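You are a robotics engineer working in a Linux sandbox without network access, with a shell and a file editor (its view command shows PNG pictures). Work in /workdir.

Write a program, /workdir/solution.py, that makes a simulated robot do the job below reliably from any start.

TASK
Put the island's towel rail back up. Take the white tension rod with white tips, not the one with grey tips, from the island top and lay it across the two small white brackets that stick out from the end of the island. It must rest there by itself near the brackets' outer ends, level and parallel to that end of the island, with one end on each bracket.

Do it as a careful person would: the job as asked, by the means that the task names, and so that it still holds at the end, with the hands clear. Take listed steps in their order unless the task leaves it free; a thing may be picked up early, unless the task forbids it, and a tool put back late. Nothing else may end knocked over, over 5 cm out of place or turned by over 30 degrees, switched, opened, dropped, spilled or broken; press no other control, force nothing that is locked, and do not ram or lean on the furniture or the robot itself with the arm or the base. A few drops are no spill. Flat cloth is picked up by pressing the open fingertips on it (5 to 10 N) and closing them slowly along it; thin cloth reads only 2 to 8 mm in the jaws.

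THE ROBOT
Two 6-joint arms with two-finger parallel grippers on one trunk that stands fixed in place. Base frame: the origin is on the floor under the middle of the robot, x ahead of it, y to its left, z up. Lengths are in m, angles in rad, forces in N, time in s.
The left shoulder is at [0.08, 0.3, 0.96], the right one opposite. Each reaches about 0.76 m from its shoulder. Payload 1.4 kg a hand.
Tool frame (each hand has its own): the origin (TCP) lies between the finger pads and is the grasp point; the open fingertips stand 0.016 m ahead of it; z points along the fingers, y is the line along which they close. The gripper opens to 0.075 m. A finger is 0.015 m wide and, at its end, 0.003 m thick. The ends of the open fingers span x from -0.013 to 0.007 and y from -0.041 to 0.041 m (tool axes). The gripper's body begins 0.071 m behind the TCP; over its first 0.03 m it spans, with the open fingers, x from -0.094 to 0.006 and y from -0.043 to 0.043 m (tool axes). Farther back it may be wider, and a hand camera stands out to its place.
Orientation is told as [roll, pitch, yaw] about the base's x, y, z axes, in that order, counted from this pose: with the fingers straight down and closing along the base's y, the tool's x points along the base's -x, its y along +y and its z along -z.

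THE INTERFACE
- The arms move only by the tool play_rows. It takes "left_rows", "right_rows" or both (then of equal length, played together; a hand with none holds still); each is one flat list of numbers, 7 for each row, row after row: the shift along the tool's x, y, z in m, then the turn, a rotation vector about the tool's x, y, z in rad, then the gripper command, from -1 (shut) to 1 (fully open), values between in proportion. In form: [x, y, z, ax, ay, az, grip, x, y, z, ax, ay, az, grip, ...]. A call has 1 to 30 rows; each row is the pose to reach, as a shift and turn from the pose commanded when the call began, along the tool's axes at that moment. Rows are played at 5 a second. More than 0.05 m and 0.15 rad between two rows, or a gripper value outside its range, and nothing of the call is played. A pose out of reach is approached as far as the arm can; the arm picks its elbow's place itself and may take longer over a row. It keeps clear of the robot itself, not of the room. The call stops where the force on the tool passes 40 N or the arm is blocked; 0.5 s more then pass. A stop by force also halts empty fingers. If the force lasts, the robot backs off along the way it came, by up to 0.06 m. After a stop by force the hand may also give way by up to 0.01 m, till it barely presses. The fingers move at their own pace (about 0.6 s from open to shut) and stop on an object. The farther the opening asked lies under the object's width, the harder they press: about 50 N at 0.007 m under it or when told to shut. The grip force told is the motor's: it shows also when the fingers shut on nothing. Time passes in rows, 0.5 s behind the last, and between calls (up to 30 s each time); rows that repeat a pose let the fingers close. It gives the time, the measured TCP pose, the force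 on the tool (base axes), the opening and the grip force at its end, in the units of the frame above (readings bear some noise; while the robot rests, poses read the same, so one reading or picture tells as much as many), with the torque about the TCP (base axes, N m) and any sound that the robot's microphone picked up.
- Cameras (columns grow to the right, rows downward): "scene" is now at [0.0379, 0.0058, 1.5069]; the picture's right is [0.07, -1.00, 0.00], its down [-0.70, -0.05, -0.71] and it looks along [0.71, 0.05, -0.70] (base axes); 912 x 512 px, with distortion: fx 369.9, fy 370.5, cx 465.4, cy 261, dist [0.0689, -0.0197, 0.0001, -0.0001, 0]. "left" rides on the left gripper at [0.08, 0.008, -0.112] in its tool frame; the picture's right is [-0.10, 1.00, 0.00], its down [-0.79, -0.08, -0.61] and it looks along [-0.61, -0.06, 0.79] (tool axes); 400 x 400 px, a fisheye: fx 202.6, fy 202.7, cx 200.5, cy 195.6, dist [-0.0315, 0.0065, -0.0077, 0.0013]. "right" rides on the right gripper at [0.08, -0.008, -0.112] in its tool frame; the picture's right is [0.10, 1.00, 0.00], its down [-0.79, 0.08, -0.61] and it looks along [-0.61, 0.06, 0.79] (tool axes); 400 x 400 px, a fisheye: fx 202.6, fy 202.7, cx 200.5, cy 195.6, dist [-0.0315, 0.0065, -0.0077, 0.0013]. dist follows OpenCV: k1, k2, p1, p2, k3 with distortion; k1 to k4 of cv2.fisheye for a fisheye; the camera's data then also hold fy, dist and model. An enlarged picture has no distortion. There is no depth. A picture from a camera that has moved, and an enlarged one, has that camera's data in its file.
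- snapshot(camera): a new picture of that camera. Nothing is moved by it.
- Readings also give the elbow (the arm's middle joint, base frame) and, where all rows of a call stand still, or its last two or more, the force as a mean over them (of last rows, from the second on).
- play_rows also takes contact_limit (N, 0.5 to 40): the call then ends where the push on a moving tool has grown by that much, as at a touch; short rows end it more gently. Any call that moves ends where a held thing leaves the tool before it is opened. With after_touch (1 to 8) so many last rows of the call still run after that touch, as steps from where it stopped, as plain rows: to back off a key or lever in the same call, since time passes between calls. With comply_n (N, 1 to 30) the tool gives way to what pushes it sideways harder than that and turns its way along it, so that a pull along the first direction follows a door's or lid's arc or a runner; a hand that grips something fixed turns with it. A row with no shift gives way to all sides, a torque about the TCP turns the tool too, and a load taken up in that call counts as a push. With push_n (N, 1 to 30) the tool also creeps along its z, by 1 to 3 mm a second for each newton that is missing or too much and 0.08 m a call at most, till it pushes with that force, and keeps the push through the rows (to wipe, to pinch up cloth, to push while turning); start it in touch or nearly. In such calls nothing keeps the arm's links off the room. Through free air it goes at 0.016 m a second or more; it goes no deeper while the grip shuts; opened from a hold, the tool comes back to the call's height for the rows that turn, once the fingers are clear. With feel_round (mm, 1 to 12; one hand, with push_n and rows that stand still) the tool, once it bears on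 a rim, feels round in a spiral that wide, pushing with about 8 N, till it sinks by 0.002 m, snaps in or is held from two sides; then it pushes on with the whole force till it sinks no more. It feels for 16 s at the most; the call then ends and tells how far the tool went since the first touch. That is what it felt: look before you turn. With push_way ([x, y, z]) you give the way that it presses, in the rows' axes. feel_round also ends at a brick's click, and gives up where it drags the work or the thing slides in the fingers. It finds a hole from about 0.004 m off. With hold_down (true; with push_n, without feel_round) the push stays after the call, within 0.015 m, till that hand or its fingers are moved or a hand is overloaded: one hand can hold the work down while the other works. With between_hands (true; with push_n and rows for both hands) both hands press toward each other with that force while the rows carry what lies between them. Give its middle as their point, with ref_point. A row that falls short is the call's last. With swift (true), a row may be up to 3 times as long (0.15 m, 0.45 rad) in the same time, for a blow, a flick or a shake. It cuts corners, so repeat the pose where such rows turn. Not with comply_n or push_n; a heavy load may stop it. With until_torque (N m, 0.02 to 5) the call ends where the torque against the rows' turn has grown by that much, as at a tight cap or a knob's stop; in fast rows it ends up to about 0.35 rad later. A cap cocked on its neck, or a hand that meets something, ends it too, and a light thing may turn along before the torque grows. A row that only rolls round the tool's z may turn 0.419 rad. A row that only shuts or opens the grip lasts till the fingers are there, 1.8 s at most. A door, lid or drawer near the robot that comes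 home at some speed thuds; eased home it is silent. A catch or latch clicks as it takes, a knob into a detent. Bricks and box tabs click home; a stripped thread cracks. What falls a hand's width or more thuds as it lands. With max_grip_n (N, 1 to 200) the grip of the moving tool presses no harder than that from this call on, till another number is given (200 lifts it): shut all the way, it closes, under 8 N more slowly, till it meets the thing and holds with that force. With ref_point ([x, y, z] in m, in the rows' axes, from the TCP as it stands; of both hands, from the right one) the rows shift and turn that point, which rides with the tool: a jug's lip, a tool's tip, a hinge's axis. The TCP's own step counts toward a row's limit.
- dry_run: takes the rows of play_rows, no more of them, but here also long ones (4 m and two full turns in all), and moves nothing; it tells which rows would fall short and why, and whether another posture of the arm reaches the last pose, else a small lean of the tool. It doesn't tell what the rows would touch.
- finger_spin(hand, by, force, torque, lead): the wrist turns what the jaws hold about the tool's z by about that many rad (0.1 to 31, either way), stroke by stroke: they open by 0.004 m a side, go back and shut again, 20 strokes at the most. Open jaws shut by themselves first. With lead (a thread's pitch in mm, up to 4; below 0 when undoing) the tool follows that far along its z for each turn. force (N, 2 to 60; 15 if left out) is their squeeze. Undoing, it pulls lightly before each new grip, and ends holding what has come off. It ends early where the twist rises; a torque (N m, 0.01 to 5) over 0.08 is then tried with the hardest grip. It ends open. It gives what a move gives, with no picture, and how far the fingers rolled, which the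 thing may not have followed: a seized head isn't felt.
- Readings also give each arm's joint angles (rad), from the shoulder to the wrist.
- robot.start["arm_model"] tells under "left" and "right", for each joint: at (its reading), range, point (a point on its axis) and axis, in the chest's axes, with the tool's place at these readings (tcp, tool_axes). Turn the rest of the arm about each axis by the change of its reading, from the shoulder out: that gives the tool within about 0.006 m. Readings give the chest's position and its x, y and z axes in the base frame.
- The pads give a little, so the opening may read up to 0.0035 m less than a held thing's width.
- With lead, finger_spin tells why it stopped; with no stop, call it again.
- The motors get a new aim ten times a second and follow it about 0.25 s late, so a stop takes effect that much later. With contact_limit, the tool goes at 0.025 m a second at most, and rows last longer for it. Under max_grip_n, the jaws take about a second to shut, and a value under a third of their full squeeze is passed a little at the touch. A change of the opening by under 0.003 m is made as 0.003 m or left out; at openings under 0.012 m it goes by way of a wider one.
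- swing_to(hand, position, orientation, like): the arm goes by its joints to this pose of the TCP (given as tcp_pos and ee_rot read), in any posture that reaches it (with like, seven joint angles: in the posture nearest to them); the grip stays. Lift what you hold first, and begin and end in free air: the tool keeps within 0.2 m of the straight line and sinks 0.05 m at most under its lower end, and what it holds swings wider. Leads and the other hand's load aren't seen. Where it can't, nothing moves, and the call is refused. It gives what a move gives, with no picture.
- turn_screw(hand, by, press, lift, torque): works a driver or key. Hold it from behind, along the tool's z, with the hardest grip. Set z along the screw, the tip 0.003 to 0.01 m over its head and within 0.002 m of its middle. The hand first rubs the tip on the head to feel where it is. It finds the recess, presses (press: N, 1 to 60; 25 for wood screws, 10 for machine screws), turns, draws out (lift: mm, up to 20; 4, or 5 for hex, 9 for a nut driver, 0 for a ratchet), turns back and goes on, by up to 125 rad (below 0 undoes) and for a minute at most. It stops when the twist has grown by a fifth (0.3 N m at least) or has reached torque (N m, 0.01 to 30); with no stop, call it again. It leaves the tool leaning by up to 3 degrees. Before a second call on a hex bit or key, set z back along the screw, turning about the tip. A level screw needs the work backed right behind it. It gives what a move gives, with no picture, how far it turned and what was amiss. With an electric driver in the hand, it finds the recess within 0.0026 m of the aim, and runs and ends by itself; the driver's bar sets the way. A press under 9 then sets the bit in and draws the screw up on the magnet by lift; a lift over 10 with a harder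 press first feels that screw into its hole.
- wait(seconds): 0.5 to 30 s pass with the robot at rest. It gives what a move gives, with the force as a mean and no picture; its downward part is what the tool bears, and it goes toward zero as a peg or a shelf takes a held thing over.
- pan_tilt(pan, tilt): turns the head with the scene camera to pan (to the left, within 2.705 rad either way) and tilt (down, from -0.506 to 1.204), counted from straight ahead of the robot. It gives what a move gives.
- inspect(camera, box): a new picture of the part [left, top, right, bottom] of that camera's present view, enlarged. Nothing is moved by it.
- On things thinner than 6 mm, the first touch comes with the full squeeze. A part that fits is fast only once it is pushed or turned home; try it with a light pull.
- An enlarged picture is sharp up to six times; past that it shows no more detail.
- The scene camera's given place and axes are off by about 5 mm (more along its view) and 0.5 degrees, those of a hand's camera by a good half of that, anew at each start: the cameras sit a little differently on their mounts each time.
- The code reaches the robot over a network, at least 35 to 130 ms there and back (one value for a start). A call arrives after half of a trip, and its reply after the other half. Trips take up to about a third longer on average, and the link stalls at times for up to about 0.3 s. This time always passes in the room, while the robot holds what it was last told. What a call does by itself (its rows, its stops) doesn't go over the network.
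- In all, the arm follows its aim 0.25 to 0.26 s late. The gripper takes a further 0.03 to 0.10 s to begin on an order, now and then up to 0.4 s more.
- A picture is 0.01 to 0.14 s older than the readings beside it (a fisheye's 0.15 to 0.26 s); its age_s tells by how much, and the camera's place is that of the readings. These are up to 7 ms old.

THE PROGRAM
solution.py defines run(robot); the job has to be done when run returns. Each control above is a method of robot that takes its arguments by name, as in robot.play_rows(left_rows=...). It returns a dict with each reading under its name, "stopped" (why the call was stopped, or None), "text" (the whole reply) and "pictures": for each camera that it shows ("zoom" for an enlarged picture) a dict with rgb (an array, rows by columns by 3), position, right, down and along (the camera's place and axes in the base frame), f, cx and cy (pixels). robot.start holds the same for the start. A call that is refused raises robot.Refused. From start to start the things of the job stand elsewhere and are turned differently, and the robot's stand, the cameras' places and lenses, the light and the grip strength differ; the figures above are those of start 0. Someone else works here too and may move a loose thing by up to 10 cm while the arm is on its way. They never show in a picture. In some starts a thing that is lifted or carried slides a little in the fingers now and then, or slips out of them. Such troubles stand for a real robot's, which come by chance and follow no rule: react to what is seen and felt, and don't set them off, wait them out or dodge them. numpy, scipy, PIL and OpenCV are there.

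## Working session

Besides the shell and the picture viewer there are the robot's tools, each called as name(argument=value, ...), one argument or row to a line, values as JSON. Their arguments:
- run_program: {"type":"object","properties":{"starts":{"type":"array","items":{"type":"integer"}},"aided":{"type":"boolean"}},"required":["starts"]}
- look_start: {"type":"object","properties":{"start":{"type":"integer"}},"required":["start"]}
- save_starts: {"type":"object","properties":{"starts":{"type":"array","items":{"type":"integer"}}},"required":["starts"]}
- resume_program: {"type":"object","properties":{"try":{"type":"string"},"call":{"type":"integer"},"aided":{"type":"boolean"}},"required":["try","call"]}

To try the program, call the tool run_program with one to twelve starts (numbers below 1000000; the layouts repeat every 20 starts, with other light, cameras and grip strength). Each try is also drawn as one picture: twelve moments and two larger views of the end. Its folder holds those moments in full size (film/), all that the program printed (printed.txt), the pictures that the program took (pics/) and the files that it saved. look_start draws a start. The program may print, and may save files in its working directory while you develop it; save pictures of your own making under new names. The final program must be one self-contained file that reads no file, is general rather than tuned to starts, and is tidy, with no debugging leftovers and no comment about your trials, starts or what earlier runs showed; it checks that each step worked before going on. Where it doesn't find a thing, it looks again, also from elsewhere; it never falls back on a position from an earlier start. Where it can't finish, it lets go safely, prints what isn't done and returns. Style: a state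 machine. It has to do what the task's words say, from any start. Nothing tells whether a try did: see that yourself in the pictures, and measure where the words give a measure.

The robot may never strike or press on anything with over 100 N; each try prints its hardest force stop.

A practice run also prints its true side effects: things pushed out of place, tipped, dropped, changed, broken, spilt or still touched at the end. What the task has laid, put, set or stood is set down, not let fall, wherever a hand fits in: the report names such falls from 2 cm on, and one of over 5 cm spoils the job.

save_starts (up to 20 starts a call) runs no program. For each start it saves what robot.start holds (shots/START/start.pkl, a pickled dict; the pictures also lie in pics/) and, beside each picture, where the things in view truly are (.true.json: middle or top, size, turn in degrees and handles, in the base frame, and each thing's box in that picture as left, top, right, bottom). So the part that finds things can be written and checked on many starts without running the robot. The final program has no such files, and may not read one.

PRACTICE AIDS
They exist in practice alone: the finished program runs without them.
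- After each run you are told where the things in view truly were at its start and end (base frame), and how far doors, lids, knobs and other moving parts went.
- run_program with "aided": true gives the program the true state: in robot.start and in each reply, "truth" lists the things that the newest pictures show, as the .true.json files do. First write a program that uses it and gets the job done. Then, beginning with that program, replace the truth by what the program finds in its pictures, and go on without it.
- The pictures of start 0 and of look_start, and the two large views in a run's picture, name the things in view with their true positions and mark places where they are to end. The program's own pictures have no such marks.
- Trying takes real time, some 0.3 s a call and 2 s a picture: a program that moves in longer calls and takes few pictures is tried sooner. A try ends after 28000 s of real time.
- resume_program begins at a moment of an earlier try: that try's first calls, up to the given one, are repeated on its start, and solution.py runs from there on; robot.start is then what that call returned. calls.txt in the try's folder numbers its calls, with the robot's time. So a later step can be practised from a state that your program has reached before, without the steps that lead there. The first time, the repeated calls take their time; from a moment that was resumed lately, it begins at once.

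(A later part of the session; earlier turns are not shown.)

```bash
cd /workdir && cat parts/f_plan.py parts/e_rod.py && cat dev/spy.py dev/build.sh dev/tr.sh && ls runs 2>/dev/null | tail -5; ls
```

```text
HOVER, LIFT, DRAG_LIFT = 0.05, 0.04, 0.015
LEANS = np.radians(np.arange(0, 36, 5))
REST_ROLLS = np.radians([0, 8, -8, 16, -16])
ROLLS = np.radians(sorted(np.arange(-45, 45.1, 2.5), key=abs))
FIRM_ROLL = np.radians(26)
BALANCED_HOLDS = np.arange(-0.10, 0.041, 0.02)
ALL_HOLDS = np.r_[np.arange(-0.16, 0.041, 0.02), 0.11, 0.13, 0.15]
JOINT_ROOM = 0.07


def hand_pose(hold, heading, lean, roll):
    """The tool's pose with the fingertips round a level rod at the point `hold`.

    The hand leans along the rod, toward its camera, and rolls about the rod.
    """
    rod_frame = turn_about(UP, heading) @ turn_about(X, roll)
    leaning = turn_about(Y, -np.asarray(lean)) @ FINGERS_DOWN
    tips_below = -(leaning[..., 2, :] @ FINGERTIP_CORNERS.T).min(-1)
    return hold + rod_frame[..., 2] * (tips_below - 0.006)[..., None], rod_frame @ leaning


def way_out(rot):
    """The direction in which open fingers leave a level rod without touching it."""
    return unit(UP - rot[2, 1] * rot[:, 1])


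def reaches(model, holds, heading, lean, roll):
    """For each candidate, whether the arm reaches all its holds with the gripper's body well above them."""
    fine = np.ones(len(lean), bool)
    for hold in holds:
        pos, rot = hand_pose(hold, heading, lean, roll)
        clearance = pos[:, 2] + (rot[:, 2] @ BODY_CORNERS.T).min(1) - hold[:, 2]
        fine &= (model.solve(pos, rot)[1] > JOINT_ROOM) & (clearance > 0.012)
    return fine


def least_roll(model, holds, heading, lean):
    """For each candidate, the smallest roll with which the arm reaches all its holds (NaN if none does)."""
    rolls = np.full(len(lean), np.nan)
    for roll in ROLLS:
        left = np.flatnonzero(np.isnan(rolls))
        if len(left):
            fine = reaches(model, [hold[left] for hold in holds], heading[left], lean[left], np.full(len(left), roll))
            rolls[left[fine]] = roll
    return rolls


class Plan:
    """How one arm takes the rod and moves it through stages, each (x, y, z of the hold, heading, roll).

    The first stage is the pick, the last is where the rod is set down, and the route lies between them.
    A plan that ends on the brackets has a haven: a stage over the top where the rod can be laid back.
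    """

    def __init__(self, arm, along, lean, facing, stages, haven=None):
        self.arm, self.along, self.lean, self.facing, self.haven = arm, along, lean, facing, haven
        self.pick, *self.route, self.rest = stages

    def pose(self, stage):
        return hand_pose(stage[:3], stage[3], self.lean, stage[4])

    def rod(self, stage):
        rod = np.r_[stage[:3], stage[3] + self.facing, 0]
        return np.r_[rod_points(rod, -self.along), rod[3:]]

    def poses(self, start, end):
        return [self.pose(stage) for stage in np.linspace(start, end, 100)]

    def route_is_free(self):
        stages = np.vstack([np.linspace(a, b, 12) for a, b in zip(self.route, self.route[1:])])
        poses = hand_pose(stages[:, :3], stages[:, 3], np.full(len(stages), self.lean), stages[:, 4])
        joints, room = self.arm.model.solve(*poses)
        if room.min() < 0.02 or abs(np.diff(joints, axis=0)).max() > 0.6:
            return False
        for q, stage in zip(joints, stages):
            starts, ends, radii = (part[:3] for part in self.arm.model.capsules(q))
            if (segment_distance(*rod_ends(self.rod(stage)), starts, ends) < radii + 0.03).any():
                return False
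        return True

    def blindness(self, eye):
        """The share of the set-down rod that the arm hides from the head camera, its caps counting most."""
        along = np.r_[np.linspace(-0.16, 0.16, 12), [-0.2, -0.19, -0.18, 0.18, 0.19, 0.2]]
        q = self.arm.model.solve(*self.pose(self.rest))[0][0]
        return self.arm.model.hides(q, eye, rod_points(self.rod(self.rest), along)).mean()


def best_plan(options, penalty=lambda plan: 0):
    """Of (cost, plan) pairs, the plan with a free route and the least cost plus penalty, or None."""
    best, least = None, np.inf
    for cost, plan in sorted(options, key=lambda option: option[0]):
        if cost > least:
            break
        cost += penalty(plan)
        if cost < least and plan.route_is_free():
            best, least = plan, cost
    return best


def plan_transfer(arms, rod, island, eye):
    """The plan onto the brackets with the most upright, best balanced and best seen grasp, or None."""
    along, lean, facing, way, rest_roll = (a.ravel() for a in np.meshgrid(
        BALANCED_HOLDS, LEANS, [0, np.pi], [-np.pi / 2, np.pi / 2], REST_ROLLS))
    pick, pick_heading = rod_points(rod, along), rod[3] + facing
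    swing = wrap(island.heading + way - rod[3])
    rest_heading = pick_heading + swing
    rest = island.point([REST_X, 0, RESTING_Z]) + along[:, None] * turn_about(UP, island.heading + way)[..., 0]
    from_top = rod[2] > TOP_Z
    lifted, above = pick + LIFT * UP, rest + (LIFT + 0.025 * from_top) * UP
    haven = rest + island.rot @ [0.035 - REST_X, 0, LYING_Z + LIFT - RESTING_Z]
    options = []
    for arm in arms:
        pick_roll = least_roll(arm.model, [pick, lifted], pick_heading, lean)
        haven_roll = least_roll(arm.model, [haven], rest_heading, lean)
        cost = ((pick_roll / 0.2) ** 2 + (haven_roll / 0.8) ** 2 + (rest_roll / 0.2) ** 2 + (lean / 0.55) ** 2
                + ((along - BALANCE_POINT) / 0.06) ** 2 + 0.2 * abs(swing))
        fine = (np.isfinite(cost) & (abs(pick_roll) < FIRM_ROLL) & (from_top | (abs(swing) < 1))
                & reaches(arm.model, [rest, above], rest_heading, lean, rest_roll))
        for i in np.flatnonzero(fine):
            over_top = np.r_[haven[i], rest_heading[i], haven_roll[i]]
            stages = [np.r_[hold[i], pick_heading[i], pick_roll[i]] for hold in (pick, lifted)]
            stages += [over_top] if from_top else []
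            stages += [np.r_[hold[i], rest_heading[i], rest_roll[i]] for hold in (above, rest)]
            options.append((cost[i], Plan(arm, along[i], lean[i], facing[i], stages, over_top)))
    return best_plan(options, lambda plan: 20 * plan.blindness(eye) ** 2)


def plan_fetch(arms, rod, island):
    """A plan that draws a far rod over the top toward the brackets, or None."""
    along, lean, facing = (a.ravel() for a in np.meshgrid(ALL_HOLDS, LEANS, [0, np.pi]))
    shift = island.point([0.05, 0, rod[2]]) - rod_points(rod, BALANCE_POINT)
    shift *= min(1, 0.12 / np.linalg.norm(shift))
    pick, heading, lift = rod_points(rod, along), rod[3] + facing, DRAG_LIFT * UP
    options = []
    for arm in arms:
        rolls = np.array([least_roll(arm.model, [hold, hold + lift], heading, lean) for hold in (pick, pick + shift)])
        cost = (rolls[0] / 0.2) ** 2 + (lean / 0.55) ** 2 + ((along - BALANCE_POINT) / 0.12) ** 2 + abs(rolls[1])
        for i in np.argsort(cost)[:min(10, np.isfinite(cost).sum())]:
            stages = [np.r_[pick[i] + offset, heading[i], rolls[part, i]]
                      for offset, part in ((0, 0), (lift, 0), (shift + lift, 1), (shift, 1))]
            options.append((cost[i], Plan(arm, along[i], lean[i], facing[i], stages)))
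    return best_plan(options)
FAINT, CLEAR = 0.3, 0.45  # edge strengths: under the first counts against a rod, over the second it is seen


def rod_axis(rod):
    """A rod is (x, y, z of its middle, heading, slope); its axis points to the thin end."""
    return np.array([np.cos(rod[3]) * np.cos(rod[4]), np.sin(rod[3]) * np.cos(rod[4]), np.sin(rod[4])])


def rod_at(middle, axis):
    return np.r_[middle, np.arctan2(axis[1], axis[0]), np.arcsin(axis[2])]


def rod_points(rod, along):
    return rod[:3] + np.multiply.outer(along, rod_axis(rod))


def rod_ends(rod):
    return rod_points(rod, [-ROD_HALF, ROD_HALF])


def sample_profile():
    columns = []
    for s0, r0, s1, r1, count in ROD_PROFILE:
        t = (np.arange(count) + 0.5) / count
        columns.append([s0 + t * (s1 - s0) - ROD_HALF, r0 + t * (r1 - r0), np.full(count, (r1 - r0) / (s1 - s0))])
    return np.hstack(columns)


PROFILE_ALONG, PROFILE_RADIUS, PROFILE_SLOPE = sample_profile()


def rod_outline(rod, eye):
    """The rod as seen from the eye: its two sides, the rims of its ends and the face of an end turned to the eye."""
    axis = rod_axis(rod)
    eye_along = (eye - rod[:3]) @ axis
    to_eye = eye - rod[:3] - eye_along * axis
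    toward = unit(to_eye)
    across = np.cross(axis, toward)
    sine = (PROFILE_SLOPE * (eye_along - PROFILE_ALONG) + PROFILE_RADIUS) / np.linalg.norm(to_eye)
    along, radius, slope, sine = (v[abs(sine) < 0.9, None] for v in (PROFILE_ALONG, PROFILE_RADIUS, PROFILE_SLOPE, sine))
    pieces = []
    for side in (1, -1):
        radial = side * np.sqrt(1 - sine ** 2) * across + sine * toward
        pieces.append((along * axis + radius * radial, side * (axis + slope * radial), ROD_EDGE))
    angles = np.linspace(-0.9, 0.9, 9)[:, None]
    for end in (-1, 1):
        facing = (end * eye_along - ROD_HALF) / np.linalg.norm(eye - rod[:3])
        for bulge in [toward, -toward] if facing > 0.15 else [-np.sign(facing) * toward]:
            pieces.append((end * ROD_HALF * axis + 0.0079 * (np.sin(angles) * across + np.cos(angles) * bulge),
                           end * (np.sin(angles) * bulge - np.cos(angles) * across),
                           ANY_EDGE if facing > 0.15 else BRIGHT_EDGE))
    points, tangents, kinds = zip(*pieces)
    return rod[:3] + np.vstack(points), np.vstack(tangents), np.repeat(kinds, [len(p) for p in points], 0)


def nothing_hidden(eye, points):
    return np.zeros(len(points), bool)


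def flatten(views, grid, hidden):
    """The edges of one camera's pictures laid onto a grid of points, and which of the points are in sight."""
    image = views[0].colours(grid)
    for view in views[1:]:
        image = np.where(np.isnan(image), view.colours(grid), image)
    sparse = grid[::4, ::4]
    blocked = hidden(views[0].position, sparse.reshape(-1, 3)).reshape(sparse.shape[:2])
    blocked = blocked.repeat(4, 0).repeat(4, 1)[:grid.shape[0], :grid.shape[1]]
    in_sight = ~blocked & (cv2.dilate(np.uint8(np.isnan(image[..., 0])), np.ones((11, 11))) == 0)
    return edge_field(np.nan_to_num(image), 1, 0.3) * in_sight[..., None], in_sight


def match_rod(views, guess, reach, cell, hidden):
    """Tries every shift along and across and every turn within `reach`; gives the best rod and how clear it is."""
    frame = turn_about(UP, guess[3]) @ turn_about(Y, -guess[4])
    eye = (views[0].position - guess[:3]) @ frame

    def cells_behind(points):
        rays = (points - guess[:3]) @ frame - eye
        return (eye - rays * eye[2] / rays[:, 2:])[:, :2] / cell

    points, tangents, kinds = rod_outline(guess, views[0].position)
    places = cells_behind(points)
    weights = edge_weights(places - cells_behind(points + 1e-4 * tangents), kinds)
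    along, across, swing = np.ceil(np.multiply(reach, [1, 1, ROD_HALF]) / cell).astype(int)
    headings = np.arange(-swing, swing + 1) * cell / ROD_HALF
    skews = np.rint(np.outer(headings, places[:, 0])).astype(int)
    wide = across + abs(skews).max()
    half = np.ceil(abs(places).max(0)).astype(int) + [along + 6, wide + 6]
    xs, ys = (cell * np.arange(-n, n + 1) for n in half)
    field, in_sight = flatten(views, guess[:3] + xs[:, None] * frame[:, 0] + ys[:, None, None] * frame[:, 1], hidden)

    windows = [np.s_[y - wide:y + wide + 1, x - along:x + along + 1] for x, y in np.rint(places + half).astype(int)]
    counted = np.array([in_sight[window] for window in windows])
    gains = np.array([field[window] @ weight for window, weight in zip(windows, weights)]) - FAINT * counted
    each, rows = np.arange(len(places)), wide + np.arange(-across, across + 1)
    scores = np.array([gains[each[:, None], skew[:, None] + rows].sum(0) for skew in skews])
    h, y, x = np.unravel_index(scores.argmax(), scores.shape)
    clearness = FAINT + scores.max() / max(counted[each, skews[h] + rows[y], x].sum(), 40)
    return guess + np.r_[frame @ [x - along, y - across, 0] * cell, headings[h], 0], clearness


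def locate_rod(views, guesses, reach, hidden=nothing_hidden):
    """The rod within reach (along, across, heading) of a guess and at its height and slope, or None."""
    rough = [match_rod(views, guess, reach, 0.001, hidden)[0] for guess in guesses]
    rod, clearness = max((match_rod(views, rod, (0.004, 0.002, 0.01), 0.0004, hidden) for rod in rough),
                         key=lambda fit: fit[1])
    return rod if clearness > CLEAR else None


def either_way(rod):
    return [rod, rod + [0, 0, 0, np.pi, 0]]


def pale_lines(view, island):
    """Thin pale lines on the island's top, each as a level rod that lies somewhere along it."""
    span = np.arange(-0.62, 0.62, 0.004)
    found = []
    for heading in np.radians(np.arange(0, 180, 2.0)):
        grid = level_grid(island.point([0.3, -0.11, LYING_Z]), heading, span, span)
        wood = np.nan_to_num(woodiness(view.colours(grid)))
        ridge = np.clip(np.minimum(np.roll(wood, 4, 1), np.roll(wood, -4, 1)) - wood, 0, 0.2)
        line = cv2.blur((ridge * island.is_over_top(grid)).astype(np.float32), (1, 60))
        for _ in range(3):
            row, column = np.unravel_index(line.argmax(), line.shape)
            found.append((line[row, column], np.r_[grid[row, column], heading, 0]))
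            line[:, max(column - 8, 0):column + 9] = 0
    found.sort(key=lambda item: -item[0])
    lines = []
    for strength, rod in found:
        if strength > max(0.04, 0.4 * found[0][0]) and all(
                segment_distance(rod[:3], rod[:3], *rod_ends(other)) > 0.04 for other in lines):
            lines.append(rod)
    return lines[:4]


def tip_brightness(view, rod):
    """The darker cap's brightness relative to the tube's: near 1 for white tips, much less for grey ones."""
    def brightness(along):
        return np.nanmedian(view.colours(rod_points(rod, along)[None]).sum(-1))

    cap = np.linspace(ROD_HALF - 0.012, ROD_HALF - 0.004, 7)
    return np.fmin(brightness(cap), brightness(-cap)) / brightness(np.linspace(-0.17, 0.05, 40))
import pickle, time
np.set_printoptions(precision=4, suppress=True, linewidth=200)
LOG=open("trace.txt","w"); REC=[]
def log(*a): print(*a,file=LOG,flush=True)
class Spy:
    def __init__(s, robot): s.r=robot; s.start=robot.start; s.Refused=robot.Refused; s.last=robot.start; s.truth=robot.start.get("truth"); s.n=0; s.job=None
    def __getattr__(s, name):
        def call(**kw):
            rep=getattr(s.r,name)(**kw); s.n+=1
            if "clock" in rep: s.last=rep
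            if rep.get("truth"): s.truth=rep["truth"]
            if rep.get("stopped"): log("  [stop]", s.n, rep["stopped"])
            if name=="play_rows":
                h="left" if "left_rows" in kw else "right"; pos=np.array(rep[h+"_tcp_pos"]); rot=Rotation.from_euler("xyz",rep[h+"_ee_rot"]).as_matrix()@FINGERS_DOWN
                t=s.rod(); ax=rod_axis(t)@rot; m=(t[:3]-pos)@rot; al=-m@ax; near=m+al*ax
                extra=" ".join(rep["text"].split("head pan, tilt")[1].split("\n")[1:]).split("truth")[0][:200].strip()
                log(f"  n{s.n} t{rep['clock']} {h[0]} rows{len(kw[h+'_rows'])//7} {'push' if 'push_n' in kw else '    '} pos",pos,"F",rep[h+"_force"],"gap",rep[h+"_finger_gap"],"rod",t,"| along %.4f near"%al,near,"ax",ax,extra if 'truth' not in extra else '')
            return rep
        return call
    def rod(s):
        t=[x for x in s.truth or [] if x['name']=='white-tipped tension rod']; e=[x for x in s.truth or [] if x['name'].startswith('sprung end of the white')]
        if not t: return np.full(5,np.nan)
        c=np.array(t[0]['centre'])
        if e: a=unit(np.array(e[0]['centre'])-c)
        else: y=np.radians(t[0]['yaw']); a=np.array([np.cos(y),np.sin(y),0])
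        return rod_at(c+0.0557*a,a)
def diff(a,b):
    d=a-b; d[3]=wrap(d[3]); return d
def run(robot):
    spy=Spy(robot); job=Job(spy); g=globals()
    for st in State:
        n=st.name.lower()
        if hasattr(job,n):
            def w(f=getattr(job,n),n=n):
                log(n.upper(),"after call",spy.n); r=f()
                if n=="find_island" and job.island: log("  island",job.island.origin,job.island.heading,job.head.mount_error)
                if n=="grasp": REC.append(dict(name="grasped",n=spy.n,ok=r is State.CARRY,true=spy.rod(),arm=(job.arm.name,job.arm.joints,job.arm.pos,job.arm.rot)))
                if n=="approach" and job.plan:
                    p=job.plan; line=f"  plan {p.arm.name} brackets={p.haven is not None} along {p.along:.2f} lean {np.degrees(p.lean):.0f} rolls {np.degrees(p.pick[4]):.0f} {np.degrees(p.rest[4]):.0f} blind {p.blindness(job.head.eye):.2f}"; log(line); print(line)
                return r
            setattr(job,n,w)
    mr=g["match_rod"]; Q=[]
    def mr2(views,guess,reach,cell,hidden):
        r=mr(views,guess,reach,cell,hidden); Q.append(r)
        if views[0].size[0]==400:
            log("  handfit q %.2f"%r[1],r[0]-job.rod); REC.append(dict(name="hand",n=spy.n,guess=job.rod,fit=r[0],q=r[1],true=spy.rod(),mount=np.zeros(6),island=None,arm=(job.arm.name,job.arm.joints,job.arm.pos,job.arm.rot),plan=(job.plan.along,job.plan.lean,job.plan.facing,job.plan.pick)))
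        return r
    g["match_rod"]=mr2; lr=g["locate_rod"]
    def lr2(views,guesses,*a):
        out=lr(views,guesses,*a); r=max(Q[-len(guesses):],key=lambda f:f[1]); t=spy.rod(); name="locate_rod" if len(views)>1 else "rod_on_line"; guess=min(guesses,key=lambda x:abs(wrap(x[3]-r[0][3])))
        log(f"  {name} n{spy.n} q {r[1]:.2f} fit-guess",diff(r[0],guess),"fit-true",diff(r[0],t),"ends",job.island.local(rod_ends(r[0]))[:,:2].ravel())
        REC.append(dict(name=name,n=spy.n,guess=guess,fit=r[0],q=r[1],true=t,mount=job.head.mount_error,island=(*job.island.origin[:2],job.island.heading),arm=job.arm and (job.arm.name,job.arm.joints,job.arm.pos,job.arm.rot)))
        return out
    g["locate_rod"]=lr2
    tb=g["tip_brightness"]
    def tb2(*a): r=tb(*a); log("  tips",r); return r
    g["tip_brightness"]=tb2
    fl=job.fail
    def fl2(t,s): log("FAIL",t); return fl(t,s)
    job.fail=fl2
    if "HOOK" in g: HOOK(job,spy)
    try: job.run()
    finally: pickle.dump(REC,open("rec.pkl","wb"))
cd /workdir; python3 - "$@" <<'PY'
import sys,glob
fs=sorted(glob.glob('parts/[a-h]_*.py'))+sys.argv[1:]
open('solution.py','w').write('\n\n\n'.join(open(f).read().strip('\n') for f in fs)+'\n')
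PY
python3 -c "import ast;ast.parse(open('/workdir/solution.py').read())"
#!/bin/bash
# tr.sh run from_call to_call [width]
python3 - "$@" <<'PY'
import sys,re
run,a,b=sys.argv[1],int(sys.argv[2]),int(sys.argv[3]); w=int(sys.argv[4]) if len(sys.argv)>4 else 170
n=0
def mm(m):
    v=[float(x) for x in m[1].replace(',',' ').split()]
    return '['+' '.join('nan' if x!=x else '%.0f'%(x*1e3) for x in v)+']'
for l in open(f'/workdir/runs/{run}/trace.txt'):
    m=re.search(r'(?: n|after call |\[stop\] )(\d+)',l)
    if m: n=int(m[1])
    if a<=n<=b:
        l=re.sub(r'F \[(.*?)\]',lambda m:'F('+' '.join('%.0f'%float(x) for x in m[1].split(','))+')',l)
        l=re.sub(r'\[([-\d. e+na]+)\]',mm,l); l=re.sub(r' t[\d.]+ [lr] rows\d+','',l); l=re.sub(r' +',' ',l); l=re.sub(r'stops so far.*','',l)
        print(l.rstrip()[:w])
PY
014_start47
014_start5
014_start54
014_start55
014_start57
dev
parts
pics
runs
shots
solution.py
start0
view
```

```bash
cd /workdir && for r in 014_start55 014_start28 014_start15 014_start40; do echo == $r; grep -n "plan " runs/$r/trace.txt | tail -1; n=$(grep "^SET_DOWN" runs/$r/trace.txt | tail -1 | awk '{print $4}'); bash dev/tr.sh $r $((n)) $((n+14)) 200; done; cat dev/final.py
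```

```text
== 014_start55
24:  plan right brackets=True along -0.10 lean 35 rolls 0 8 blind 0.22
 locate_rod n47 q 0.93 fit-guess [2 -1 0 0 0] fit-true [6 -5 -1 -3 -1] ends [-72 -198 -72 202]
SET_DOWN after call 47
 n48 push pos [409 162 919] F(4 5 3) gap 0.0109 rod [478 217 900 782 -5] | along -0.0884 near [11 -12 14] ax [-813 -63 579]
 n49 push pos [409 162 906] F(2 3 2) gap 0.0109 rod [478 218 888 785 -5] | along -0.0891 near [10 -11 13] ax [-813 -60 580]
 n50 push pos [410 164 903] F(5 6 6) gap 0.0109 rod [479 219 885 785 0] | along -0.0889 near [10 -12 13] ax [-812 -62 581]
 n51 push pos [410 164 903] F(4 6 4) gap 0.0109 rod [479 219 885 785 0] | along -0.0889 near [10 -12 13] ax [-812 -62 581]
 locate_rod n53 q 0.76 fit-guess [1 -0 0 0 0] fit-true [7 -5 -2 -5 0] ends [-72 -197 -72 203]
RELEASE after call 53
 n54 pos [410 164 904] F(4 4 3) gap 0.0109 rod [479 219 885 785 0] | along -0.0889 near [11 -12 13] ax [-810 -62 582]
 n55 pos [410 164 902] F(2 2 2) gap 0.0448 rod [470 228 885 782 0] | along -0.0880 near [10 1 14] ax [-808 -64 585]
 n56 pos [414 164 939] F(-5 -6 -2) gap 0.0448 rod [471 228 885 785 0] | along -0.0863 near [32 -2 44] ax [-802 -62 594]
CLEAR_VIEW after call 56
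 n57 pos [414 161 984] F(0 -0 0) gap 0.0448 rod [471 228 885 785 0] | along -0.0882 near [58 -6 80] ax [-812 -58 581]
 n58 pos [86 -569 1060] F(1 -3 2) gap 0.0448 rod [471 228 885 785 0] | along -0.8360 near [265 -185 105] ax [611 771 -180]
 n59 pos [55 -570 1062] F(1 0 -0) gap 0.0448 rod [471 228 885 785 0] | along -0.8585 near [229 -195 116] ax [694 689 -209]
CHECK_BRACKETS after call 59
== 014_start28
20:  plan left brackets=True along -0.02 lean 15 rolls 2 0 blind 0.11
 locate_rod n41 q 0.78 fit-guess [-0 -0 0 -3 0] fit-true [4 8 -1 13 -16] ends [-74 199 -75 -202]
SET_DOWN after call 41
 n42 push pos [329 283 913] F(1 -0 1) gap 0.0109 rod [347 263 905 -797 11] | along -0.0267 near [2 -1 8] ax [-967 10 254]
 n43 push pos [330 284 904] F(0 -0 2) gap 0.0109 rod [348 264 895 -797 21] | along -0.0263 near [2 -0 9] ax [-969 9 248]
 n44 push pos [330 284 896] F(-0 -0 2) gap 0.0109 rod [349 264 887 -800 5] | along -0.0270 near [2 -0 8] ax [-964 4 266]
 n45 push pos [330 283 894] F(2 -1 5) gap 0.0109 rod [349 264 885 -800 0] | along -0.0271 near [2 0 9] ax [-963 5 271]
 n46 push pos [330 284 894] F(1 -0 6) gap 0.0109 rod [349 264 885 -800 0] | along -0.0271 near [2 -0 9] ax [-963 4 271]
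 locate_rod n48 q 0.79 fit-guess [2 -0 0 -10 0] fit-true [5 8 -2 8 0] ends [-71 198 -76 -202]
RELEASE after call 48
 n49 pos [330 284 894] F(-0 -1 0) gap 0.0109 rod [349 264 885 -800 0] | along -0.0271 near [2 -0 9] ax [-963 4 271]
 n50 pos [330 283 892] F(-2 1 -1) gap 0.0447 rod [354 269 885 -800 0] | along -0.0270 near [2 7 7] ax [-963 5 269]
 n51 pos [328 284 923] F(-1 0 -1) gap 0.0447 rod [354 269 885 -797 0] | along -0.0294 near [10 9 36] ax [-965 7 262]
CLEAR_VIEW after call 51
 n52 pos [327 285 990] F(-0 -0 -2) gap 0.0447 rod [354 269 885 -797 0] | along -0.0300 near [27 9 101] ax [-965 7 262]
 n53 pos [54 568 1063] F(1 -2 -2) gap 0.0447 rod [354 269 885 -803 0] | along -0.4237 near [46 -6 172] ax [708 -674 -213]
CHECK_BRACKETS after call 53
== 014_start15
22:  plan left brackets=True along -0.10 lean 35 rolls -12 8 blind 0.56
 locate_rod n47 q 0.52 fit-guess [0 1 0 3 0] fit-true [17 9 -3 -6 -8] ends [-74 -198 -76 202]
SET_DOWN after call 47
 n48 push pos [414 152 916] F(3 -2 1) gap 0.0108 rod [473 218 907 793 11] | along -0.0882 near [6 2 9] ax [-823 -0 569]
 n49 push pos [414 152 907] F(-1 2 -0) gap 0.0108 rod [473 218 898 793 16] | along -0.0885 near [6 2 9] ax [-825 -1 565]
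 n50 push pos [414 151 899] F(1 -0 -0) gap 0.0108 rod [474 217 891 793 16] | along -0.0887 near [6 2 8] ax [-824 -1 566]
 n51 push pos [415 151 895] F(1 -1 5) gap 0.0108 rod [474 217 885 793 0] | along -0.0884 near [6 2 9] ax [-814 -3 582]
 n52 push pos [415 151 895] F(2 -2 4) gap 0.0108 rod [474 217 885 793 0] | along -0.0883 near [6 2 9] ax [-814 -3 582]
 locate_rod n54 q 0.31 fit-guess [-72 -73 0 -27 0] fit-true [-56 -64 -2 -33 0] ends [-77 -301 -68 99]
RELEASE after call 54
 n55 pos [414 151 895] F(0 1 2) gap 0.0108 rod [474 217 885 793 0] | along -0.0884 near [6 2 9] ax [-814 -3 582]
 n56 pos [415 152 894] F(1 -1 1) gap 0.0448 rod [475 216 885 793 0] | along -0.0880 near [5 1 7] ax [-812 -4 583]
 n57 pos [416 150 922] F(-1 2 -1) gap 0.0448 rod [475 216 885 793 0] | along -0.0878 near [22 -1 30] ax [-816 -2 579]
CLEAR_VIEW after call 57
 n58 pos [416 151 988] F(-0 2 -1) gap 0.0448 rod [475 216 885 793 0] | along -0.0874 near [59 -11 84] ax [-816 -1 578]
 n59 pos [53 570 1064] F(1 3 4) gap 0.0448 rod [475 215 885 785 0] | along -0.0476 near [432 -380 53] ax [-661 -722 202]
 n60 pos [53 570 1064] F(1 1 2) gap 0.0448 rod [475 215 885 785 0] | along -0.0476 near [432 -380 54] ax [-662 -722 200]
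CHECK_BRACKETS after call 60
== 014_start40
21:  plan right brackets=True along -0.08 lean 35 rolls -20 0 blind 0.22
 locate_rod n48 q 0.79 fit-guess [1 2 0 -2 0] fit-true [13 3 -4 -6 -4] ends [-74 -199 -73 201]
SET_DOWN after call 48
 n49 push pos [485 -183 915] F(0 -0 -1) gap 0.0108 rod [481 -109 906 1571 5] | along -0.0738 near [5 4 7] ax [-795 -64 603]
 n50 push pos [485 -183 906] F(4 -0 1) gap 0.0108 rod [482 -109 898 1571 0] | along -0.0735 near [5 3 7] ax [-792 -66 608]
 n51 push pos [485 -183 898] F(1 0 0) gap 0.0108 rod [482 -109 890 1571 5] | along -0.0735 near [5 3 7] ax [-794 -66 604]
 n52 push pos [486 -183 894] F(6 -0 5) gap 0.0108 rod [482 -109 885 1566 0] | along -0.0734 near [5 4 7] ax [-790 -70 610]
 n53 push pos [486 -183 893] F(4 -1 5) gap 0.0108 rod [482 -109 885 1566 0] | along -0.0733 near [5 4 7] ax [-790 -70 610]
 locate_rod n55 q 0.83 fit-guess [-2 -1 0 0 0] fit-true [11 2 -2 -1 0] ends [-76 -200 -74 201]
RELEASE after call 55
 n56 pos [486 -183 894] F(-1 1 2) gap 0.0108 rod [482 -109 885 1566 0] | along -0.0738 near [5 4 7] ax [-790 -68 610]
 n57 pos [486 -183 892] F(3 0 1) gap 0.045 rod [481 -109 885 1566 0] | along -0.0733 near [4 6 5] ax [-787 -69 613]
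 n58 pos [483 -183 916] F(0 0 -2) gap 0.045 rod [481 -109 885 1566 0] | along -0.0734 near [19 2 25] ax [-789 -70 610]
CLEAR_VIEW after call 58
 n59 pos [482 -182 997] F(-4 -0 -2) gap 0.045 rod [481 -109 885 1566 0] | along -0.0729 near [68 4 88] ax [-787 -71 613]
 n60 pos [52 -566 1061] F(1 2 -2) gap 0.045 rod [481 -109 885 1571 0] | along -0.4571 near [62 429 165] ax [957 -28 -289]
CHECK_BRACKETS after call 60
exec(open('dev/t_plan.py').read().split("if __name__")[0])
import re
for pre in sys.argv[1:]:
  for d in sorted(glob.glob(f'runs/{pre}_start*'),key=lambda d:int(d.split('start')[1])):
    s=int(d.split('start')[1]); isl=Isl(*I[s%20]); rec=pickle.load(open(d+'/rec.pkl','rb')); r=rec[-1]
    e=(rod_ends(r['true'])-isl.o)@isl.rot; own=(rod_ends(r['fit'])-np.r_[r['island'][:2],0])@turn_about(UP,r['island'][2])
    F=max(np.linalg.norm([float(x) for x in m.split(',')]) for m in re.findall(r'F \[(.*?)\]',open(d+'/trace.txt').read()))
    qs=[x['q'] for x in rec if x['name']=='locate_rod' and np.linalg.norm(x['true'][:3]-x['fit'][:3])<0.03]; qh=[x['q'] for x in rec if x['name']=='hand']
    print(d[5:].ljust(14),'true x %5.1f %5.1f y %5.1f z %.0f'%(*(e[:,0]-REST_X)*1e3,e[:,1].mean()*1e3,r['true'][2]*1e3),'| own x %5.1f %5.1f y %5.1f'%(*(own[:,0]-REST_X)*1e3,own[:,1].mean()*1e3),'| maxF %.0f minq %.2f hand %.2f'%(F,min(qs),min(qh)))
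```

```bash
cd /workdir && cp solution.py dev/sol_014.py && cat > dev/x_rel.py <<'EOF'
import numpy as np
def run(robot):
    s=robot.start
    h="right" if s.get("right_finger_gap",1)<0.02 else "left"
    def show(tag,r):
        t=[x for x in r.get("truth",[]) if x['name']=='white-tipped tension rod']
        print(tag,r['clock'],r[h+"_tcp_pos"],r[h+"_force"],r[h+"_finger_gap"],r[h+"_gripper_force"],t and (t[0]['centre'],t[0]['yaw']))
    show("start",s)
    for gap in (0.0125,0.0125,0.016,0.016,0.020,0.020,0.026,0.026,0.034,0.045,0.045):
        r=robot.play_rows(**{h+"_rows":[0,0,0,0,0,0,2*gap/0.075-1]*2})
        show(gap,r)
EOF
cp dev/x_rel.py solution.py; tail -12 runs/014_start55/calls.txt
```

```text
54 58.8 s play_rows
55 60.6 s play_rows
56 62.8 s play_rows
57 64.2 s play_rows
58 70.8 s play_rows
59 71.8 s play_rows
60 71.8 s snapshot
61 71.9 s inspect
62 72.0 s inspect
63 74.8 s wait
64 74.8 s inspect
65 74.9 s inspect
```

resume_program(
  try="014_start55",
  call=54,
  aided=true,
)

```text
start 55: the program ran to its end; ended at 71 s after 11 calls; force stops 0; side effects: none; picture: runs/015_start55/film.png
truly, at the start (base frame, m): white-tipped tension rod middle [0.56, -0.041, 0.93], turned 1.0 degrees
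truly, at the end (base frame, m): white-tipped tension rod middle [0.44, 0.181, 0.885], turned 44.0 degrees; sprung end of the white-tipped tension rod middle [0.574, 0.313, 0.885], slid to -0.0 (shut 0.0, open 0.05)
truly, parts that move: sprung end of the white-tipped tension rod slides from 0 (shut) to 50 (open) mm: -0 at the start, -0 to -0 on the way, -0 at the end
start 58.8 [0.4098, 0.1634, 0.9036] [4.1, 3.7, 3.2] 0.0109 52.0 ([0.44, 0.18, 0.885], 45.0)
0.0125 60.4 [0.4103, 0.1644, 0.9025] [1.0, 0.9, 0.6] 0.0129 0.5 ([0.44, 0.18, 0.885], 44.0)
0.0125 61.4 [0.4103, 0.1644, 0.9025] [1.1, 0.1, 0.4] 0.0129 0.1 ([0.44, 0.18, 0.885], 44.0)
0.016 62.4 [0.4102, 0.1644, 0.902] [3.2, 1.6, 1.4] 0.016 0.1 ([0.44, 0.181, 0.885], 44.0)
0.016 63.3 [0.4101, 0.1644, 0.9018] [2.5, 1.9, 1.7] 0.016 0.1 ([0.44, 0.181, 0.885], 44.0)
0.02 64.5 [0.4101, 0.1643, 0.9017] [-0.9, -0.9, -0.6] 0.0199 0.1 ([0.44, 0.181, 0.885], 44.0)
0.02 65.5 [0.4101, 0.1643, 0.9017] [-0.5, -1.4, 0.4] 0.0199 0.0 ([0.44, 0.181, 0.885], 44.0)
0.026 66.5 [0.4101, 0.1643, 0.9017] [-1.6, 0.1, 1.3] 0.0259 0.1 ([0.44, 0.181, 0.885], 44.0)
0.026 67.5 [0.4101, 0.1643, 0.9016] [-1.3, -0.7, 0.4] 0.0259 0.0 ([0.44, 0.181, 0.885], 44.0)
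0.034 68.5 [0.41, 0.1643, 0.9016] [-1.0, -1.4, 0.6] 0.0339 0.1 ([0.44, 0.181, 0.885], 44.0)
0.045 69.7 [0.41, 0.1643, 0.9016] [-0.5, -0.2, 0.4] 0.0449 0.2 ([0.44, 0.181, 0.885], 44.0)
0.045 70.7 [0.41, 0.1643, 0.9016] [-0.5, 0.0, 0.0] 0.0449 0.0 ([0.44, 0.181, 0.885], 44.0)
```

```bash
cd /workdir && cat > dev/x_rel.py <<'EOF'
import numpy as np
def run(robot):
    s=robot.start
    h="right" if s.get("right_finger_gap",1)<0.02 else "left"
    def show(tag,r):
        t=[x for x in r.get("truth",[]) if x['name']=='white-tipped tension rod']
        print(tag,r['clock'],r[h+"_tcp_pos"],r[h+"_force"],r[h+"_finger_gap"],r[h+"_gripper_force"],t and (t[0]['centre'],t[0]['yaw']))
    show("start",s)
    g=s[h+"_finger_gap"]
    for gaps in ([g+0.002]*4,[g+0.005]*3+[0.022,0.022,0.03,0.038,0.045,0.045]):
        r=robot.play_rows(**{h+"_rows":sum([[0,0,0,0,0,0,2*gap/0.075-1] for gap in gaps],[])})
        show(gaps[-1],r)
EOF
cp dev/x_rel.py solution.py; cat dev/slides.py | head -30
```

```text
import sys,glob,re,numpy as np
np.set_printoptions(precision=1,suppress=True,linewidth=200)
num=lambda s:np.array([float(x) for x in s.replace(',',' ').split()])
for d in sorted(glob.glob(f'/workdir/runs/{sys.argv[1]}_start*'),key=lambda d:int(d.split('start')[1])):
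    st=None; prev=None; out=[]; first=False; prod=None
    for l in open(d+'/trace.txt'):
        m=re.match(r'([A-Z_]+) after',l)
        if m: 
            if m[1]=='ALIGN' and st=='CARRY': first=True
            st=m[1]
        if first and 'locate_rod' in l:
            g=num(re.search(r'fit-guess \[(.*?)\]',l)[1]); t=num(re.search(r'fit-true \[(.*?)\]',l)[1]); out.append(f"1st align d {g[:2]*1e3} h {g[3]:.3f} zerr {t[2]*1e3:.0f} sl {t[4]:.3f} q{l.split()[3]}"); first=False
        m=re.search(r'n(\d+) t.*gap ([\d.]+) rod \[(.*?)\] \| along (\S+) near \[(.*?)\] ax \[(.*?)\]',l)
        if m:
            gap=float(m[2]); cur=np.r_[float(m[4]),num(m[5]),num(m[6])]; rod=num(m[3])
            if st in('APPROACH','CLEAR_VIEW') and prod is not None and np.linalg.norm(rod[:3]-prod[:3])>0.008: out.append(f"MOVED n{m[1]} {st} {(rod-prod)[:3]*1e3} {np.degrees(rod[3]-prod[3]):.0f}deg")
            prod=rod
            if gap<0.014:
                if prev is not None and (abs(cur[:4]-prev[:4]).max()>0.004 or abs(cur[4:]-prev[4:]).max()>0.05): out.append(f"slide n{m[1]} {st} {(cur-prev)[:4]*1e3} ax {(cur-prev)[4:]*100} gap {gap}")
                prev=cur
            else: prev=None
    print(d.split('/')[-1],'\n     '.join(out[:8]))
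```

resume_program(
  try="014_start55",
  call=54,
  aided=true,
)

```text
start 55: the program ran to its end; ended at 64 s after 2 calls; force stops 0; side effects: none; picture: runs/016_start55/film.png
truly, at the start (base frame, m): white-tipped tension rod middle [0.56, -0.041, 0.93], turned 1.0 degrees
truly, at the end (base frame, m): white-tipped tension rod middle [0.44, 0.181, 0.885], turned 44.0 degrees; sprung end of the white-tipped tension rod middle [0.574, 0.313, 0.885], slid to -0.0 (shut 0.0, open 0.05)
truly, parts that move: sprung end of the white-tipped tension rod slides from 0 (shut) to 50 (open) mm: -0 at the start, -0 to -0 on the way, -0 at the end
start 58.8 [0.4098, 0.1634, 0.9036] [4.1, 3.7, 3.2] 0.0109 52.0 ([0.44, 0.18, 0.885], 45.0)
0.0129 60.8 [0.4103, 0.1644, 0.9025] [1.0, 0.9, 0.6] 0.0129 0.5 ([0.44, 0.18, 0.885], 44.0)
0.045 63.6 [0.41, 0.1642, 0.9016] [2.3, 2.2, 1.9] 0.0449 0.1 ([0.44, 0.181, 0.885], 44.0)
```

resume_program(
  try="014_start28",
  call=49,
  aided=true,
)

```text
start 28: the program ran to its end; ended at 60 s after 2 calls; force stops 0; side effects: none; picture: runs/017_start28/film.png
truly, at the start (base frame, m): white-tipped tension rod middle [0.428, 0.506, 0.929], turned -45.0 degrees; right island drawer middle [0.573, 0.6, 0.784], slid to 0.0 (shut 0.0, open 0.3)
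truly, at the end (base frame, m): white-tipped tension rod middle [0.309, 0.303, 0.885], turned -46.0 degrees; sprung end of the white-tipped tension rod middle [0.441, 0.168, 0.885], slid to -0.0 (shut 0.0, open 0.05); right island drawer middle [0.573, 0.6, 0.784], slid to 0.0 (shut 0.0, open 0.3)
truly, parts that move: right island drawer slides from 0 (shut) to 300 (open) mm: 0 at the start, 0 to 0 on the way, 0 at the end; sprung end of the white-tipped tension rod slides from 0 (shut) to 50 (open) mm: -0 at the start, -0 to -0 on the way, -0 at the end
start 55.5 [0.3303, 0.2839, 0.8942] [-0.2, -0.7, -0.5] 0.0109 53.8 ([0.31, 0.304, 0.885], -46.0)
0.0129 56.9 [0.3296, 0.2834, 0.8919] [-0.1, -0.7, -0.6] 0.0129 0.6 ([0.309, 0.303, 0.885], -46.0)
0.045 59.6 [0.3296, 0.2833, 0.8919] [0.4, 0.5, -0.1] 0.045 0.1 ([0.309, 0.303, 0.885], -46.0)
```

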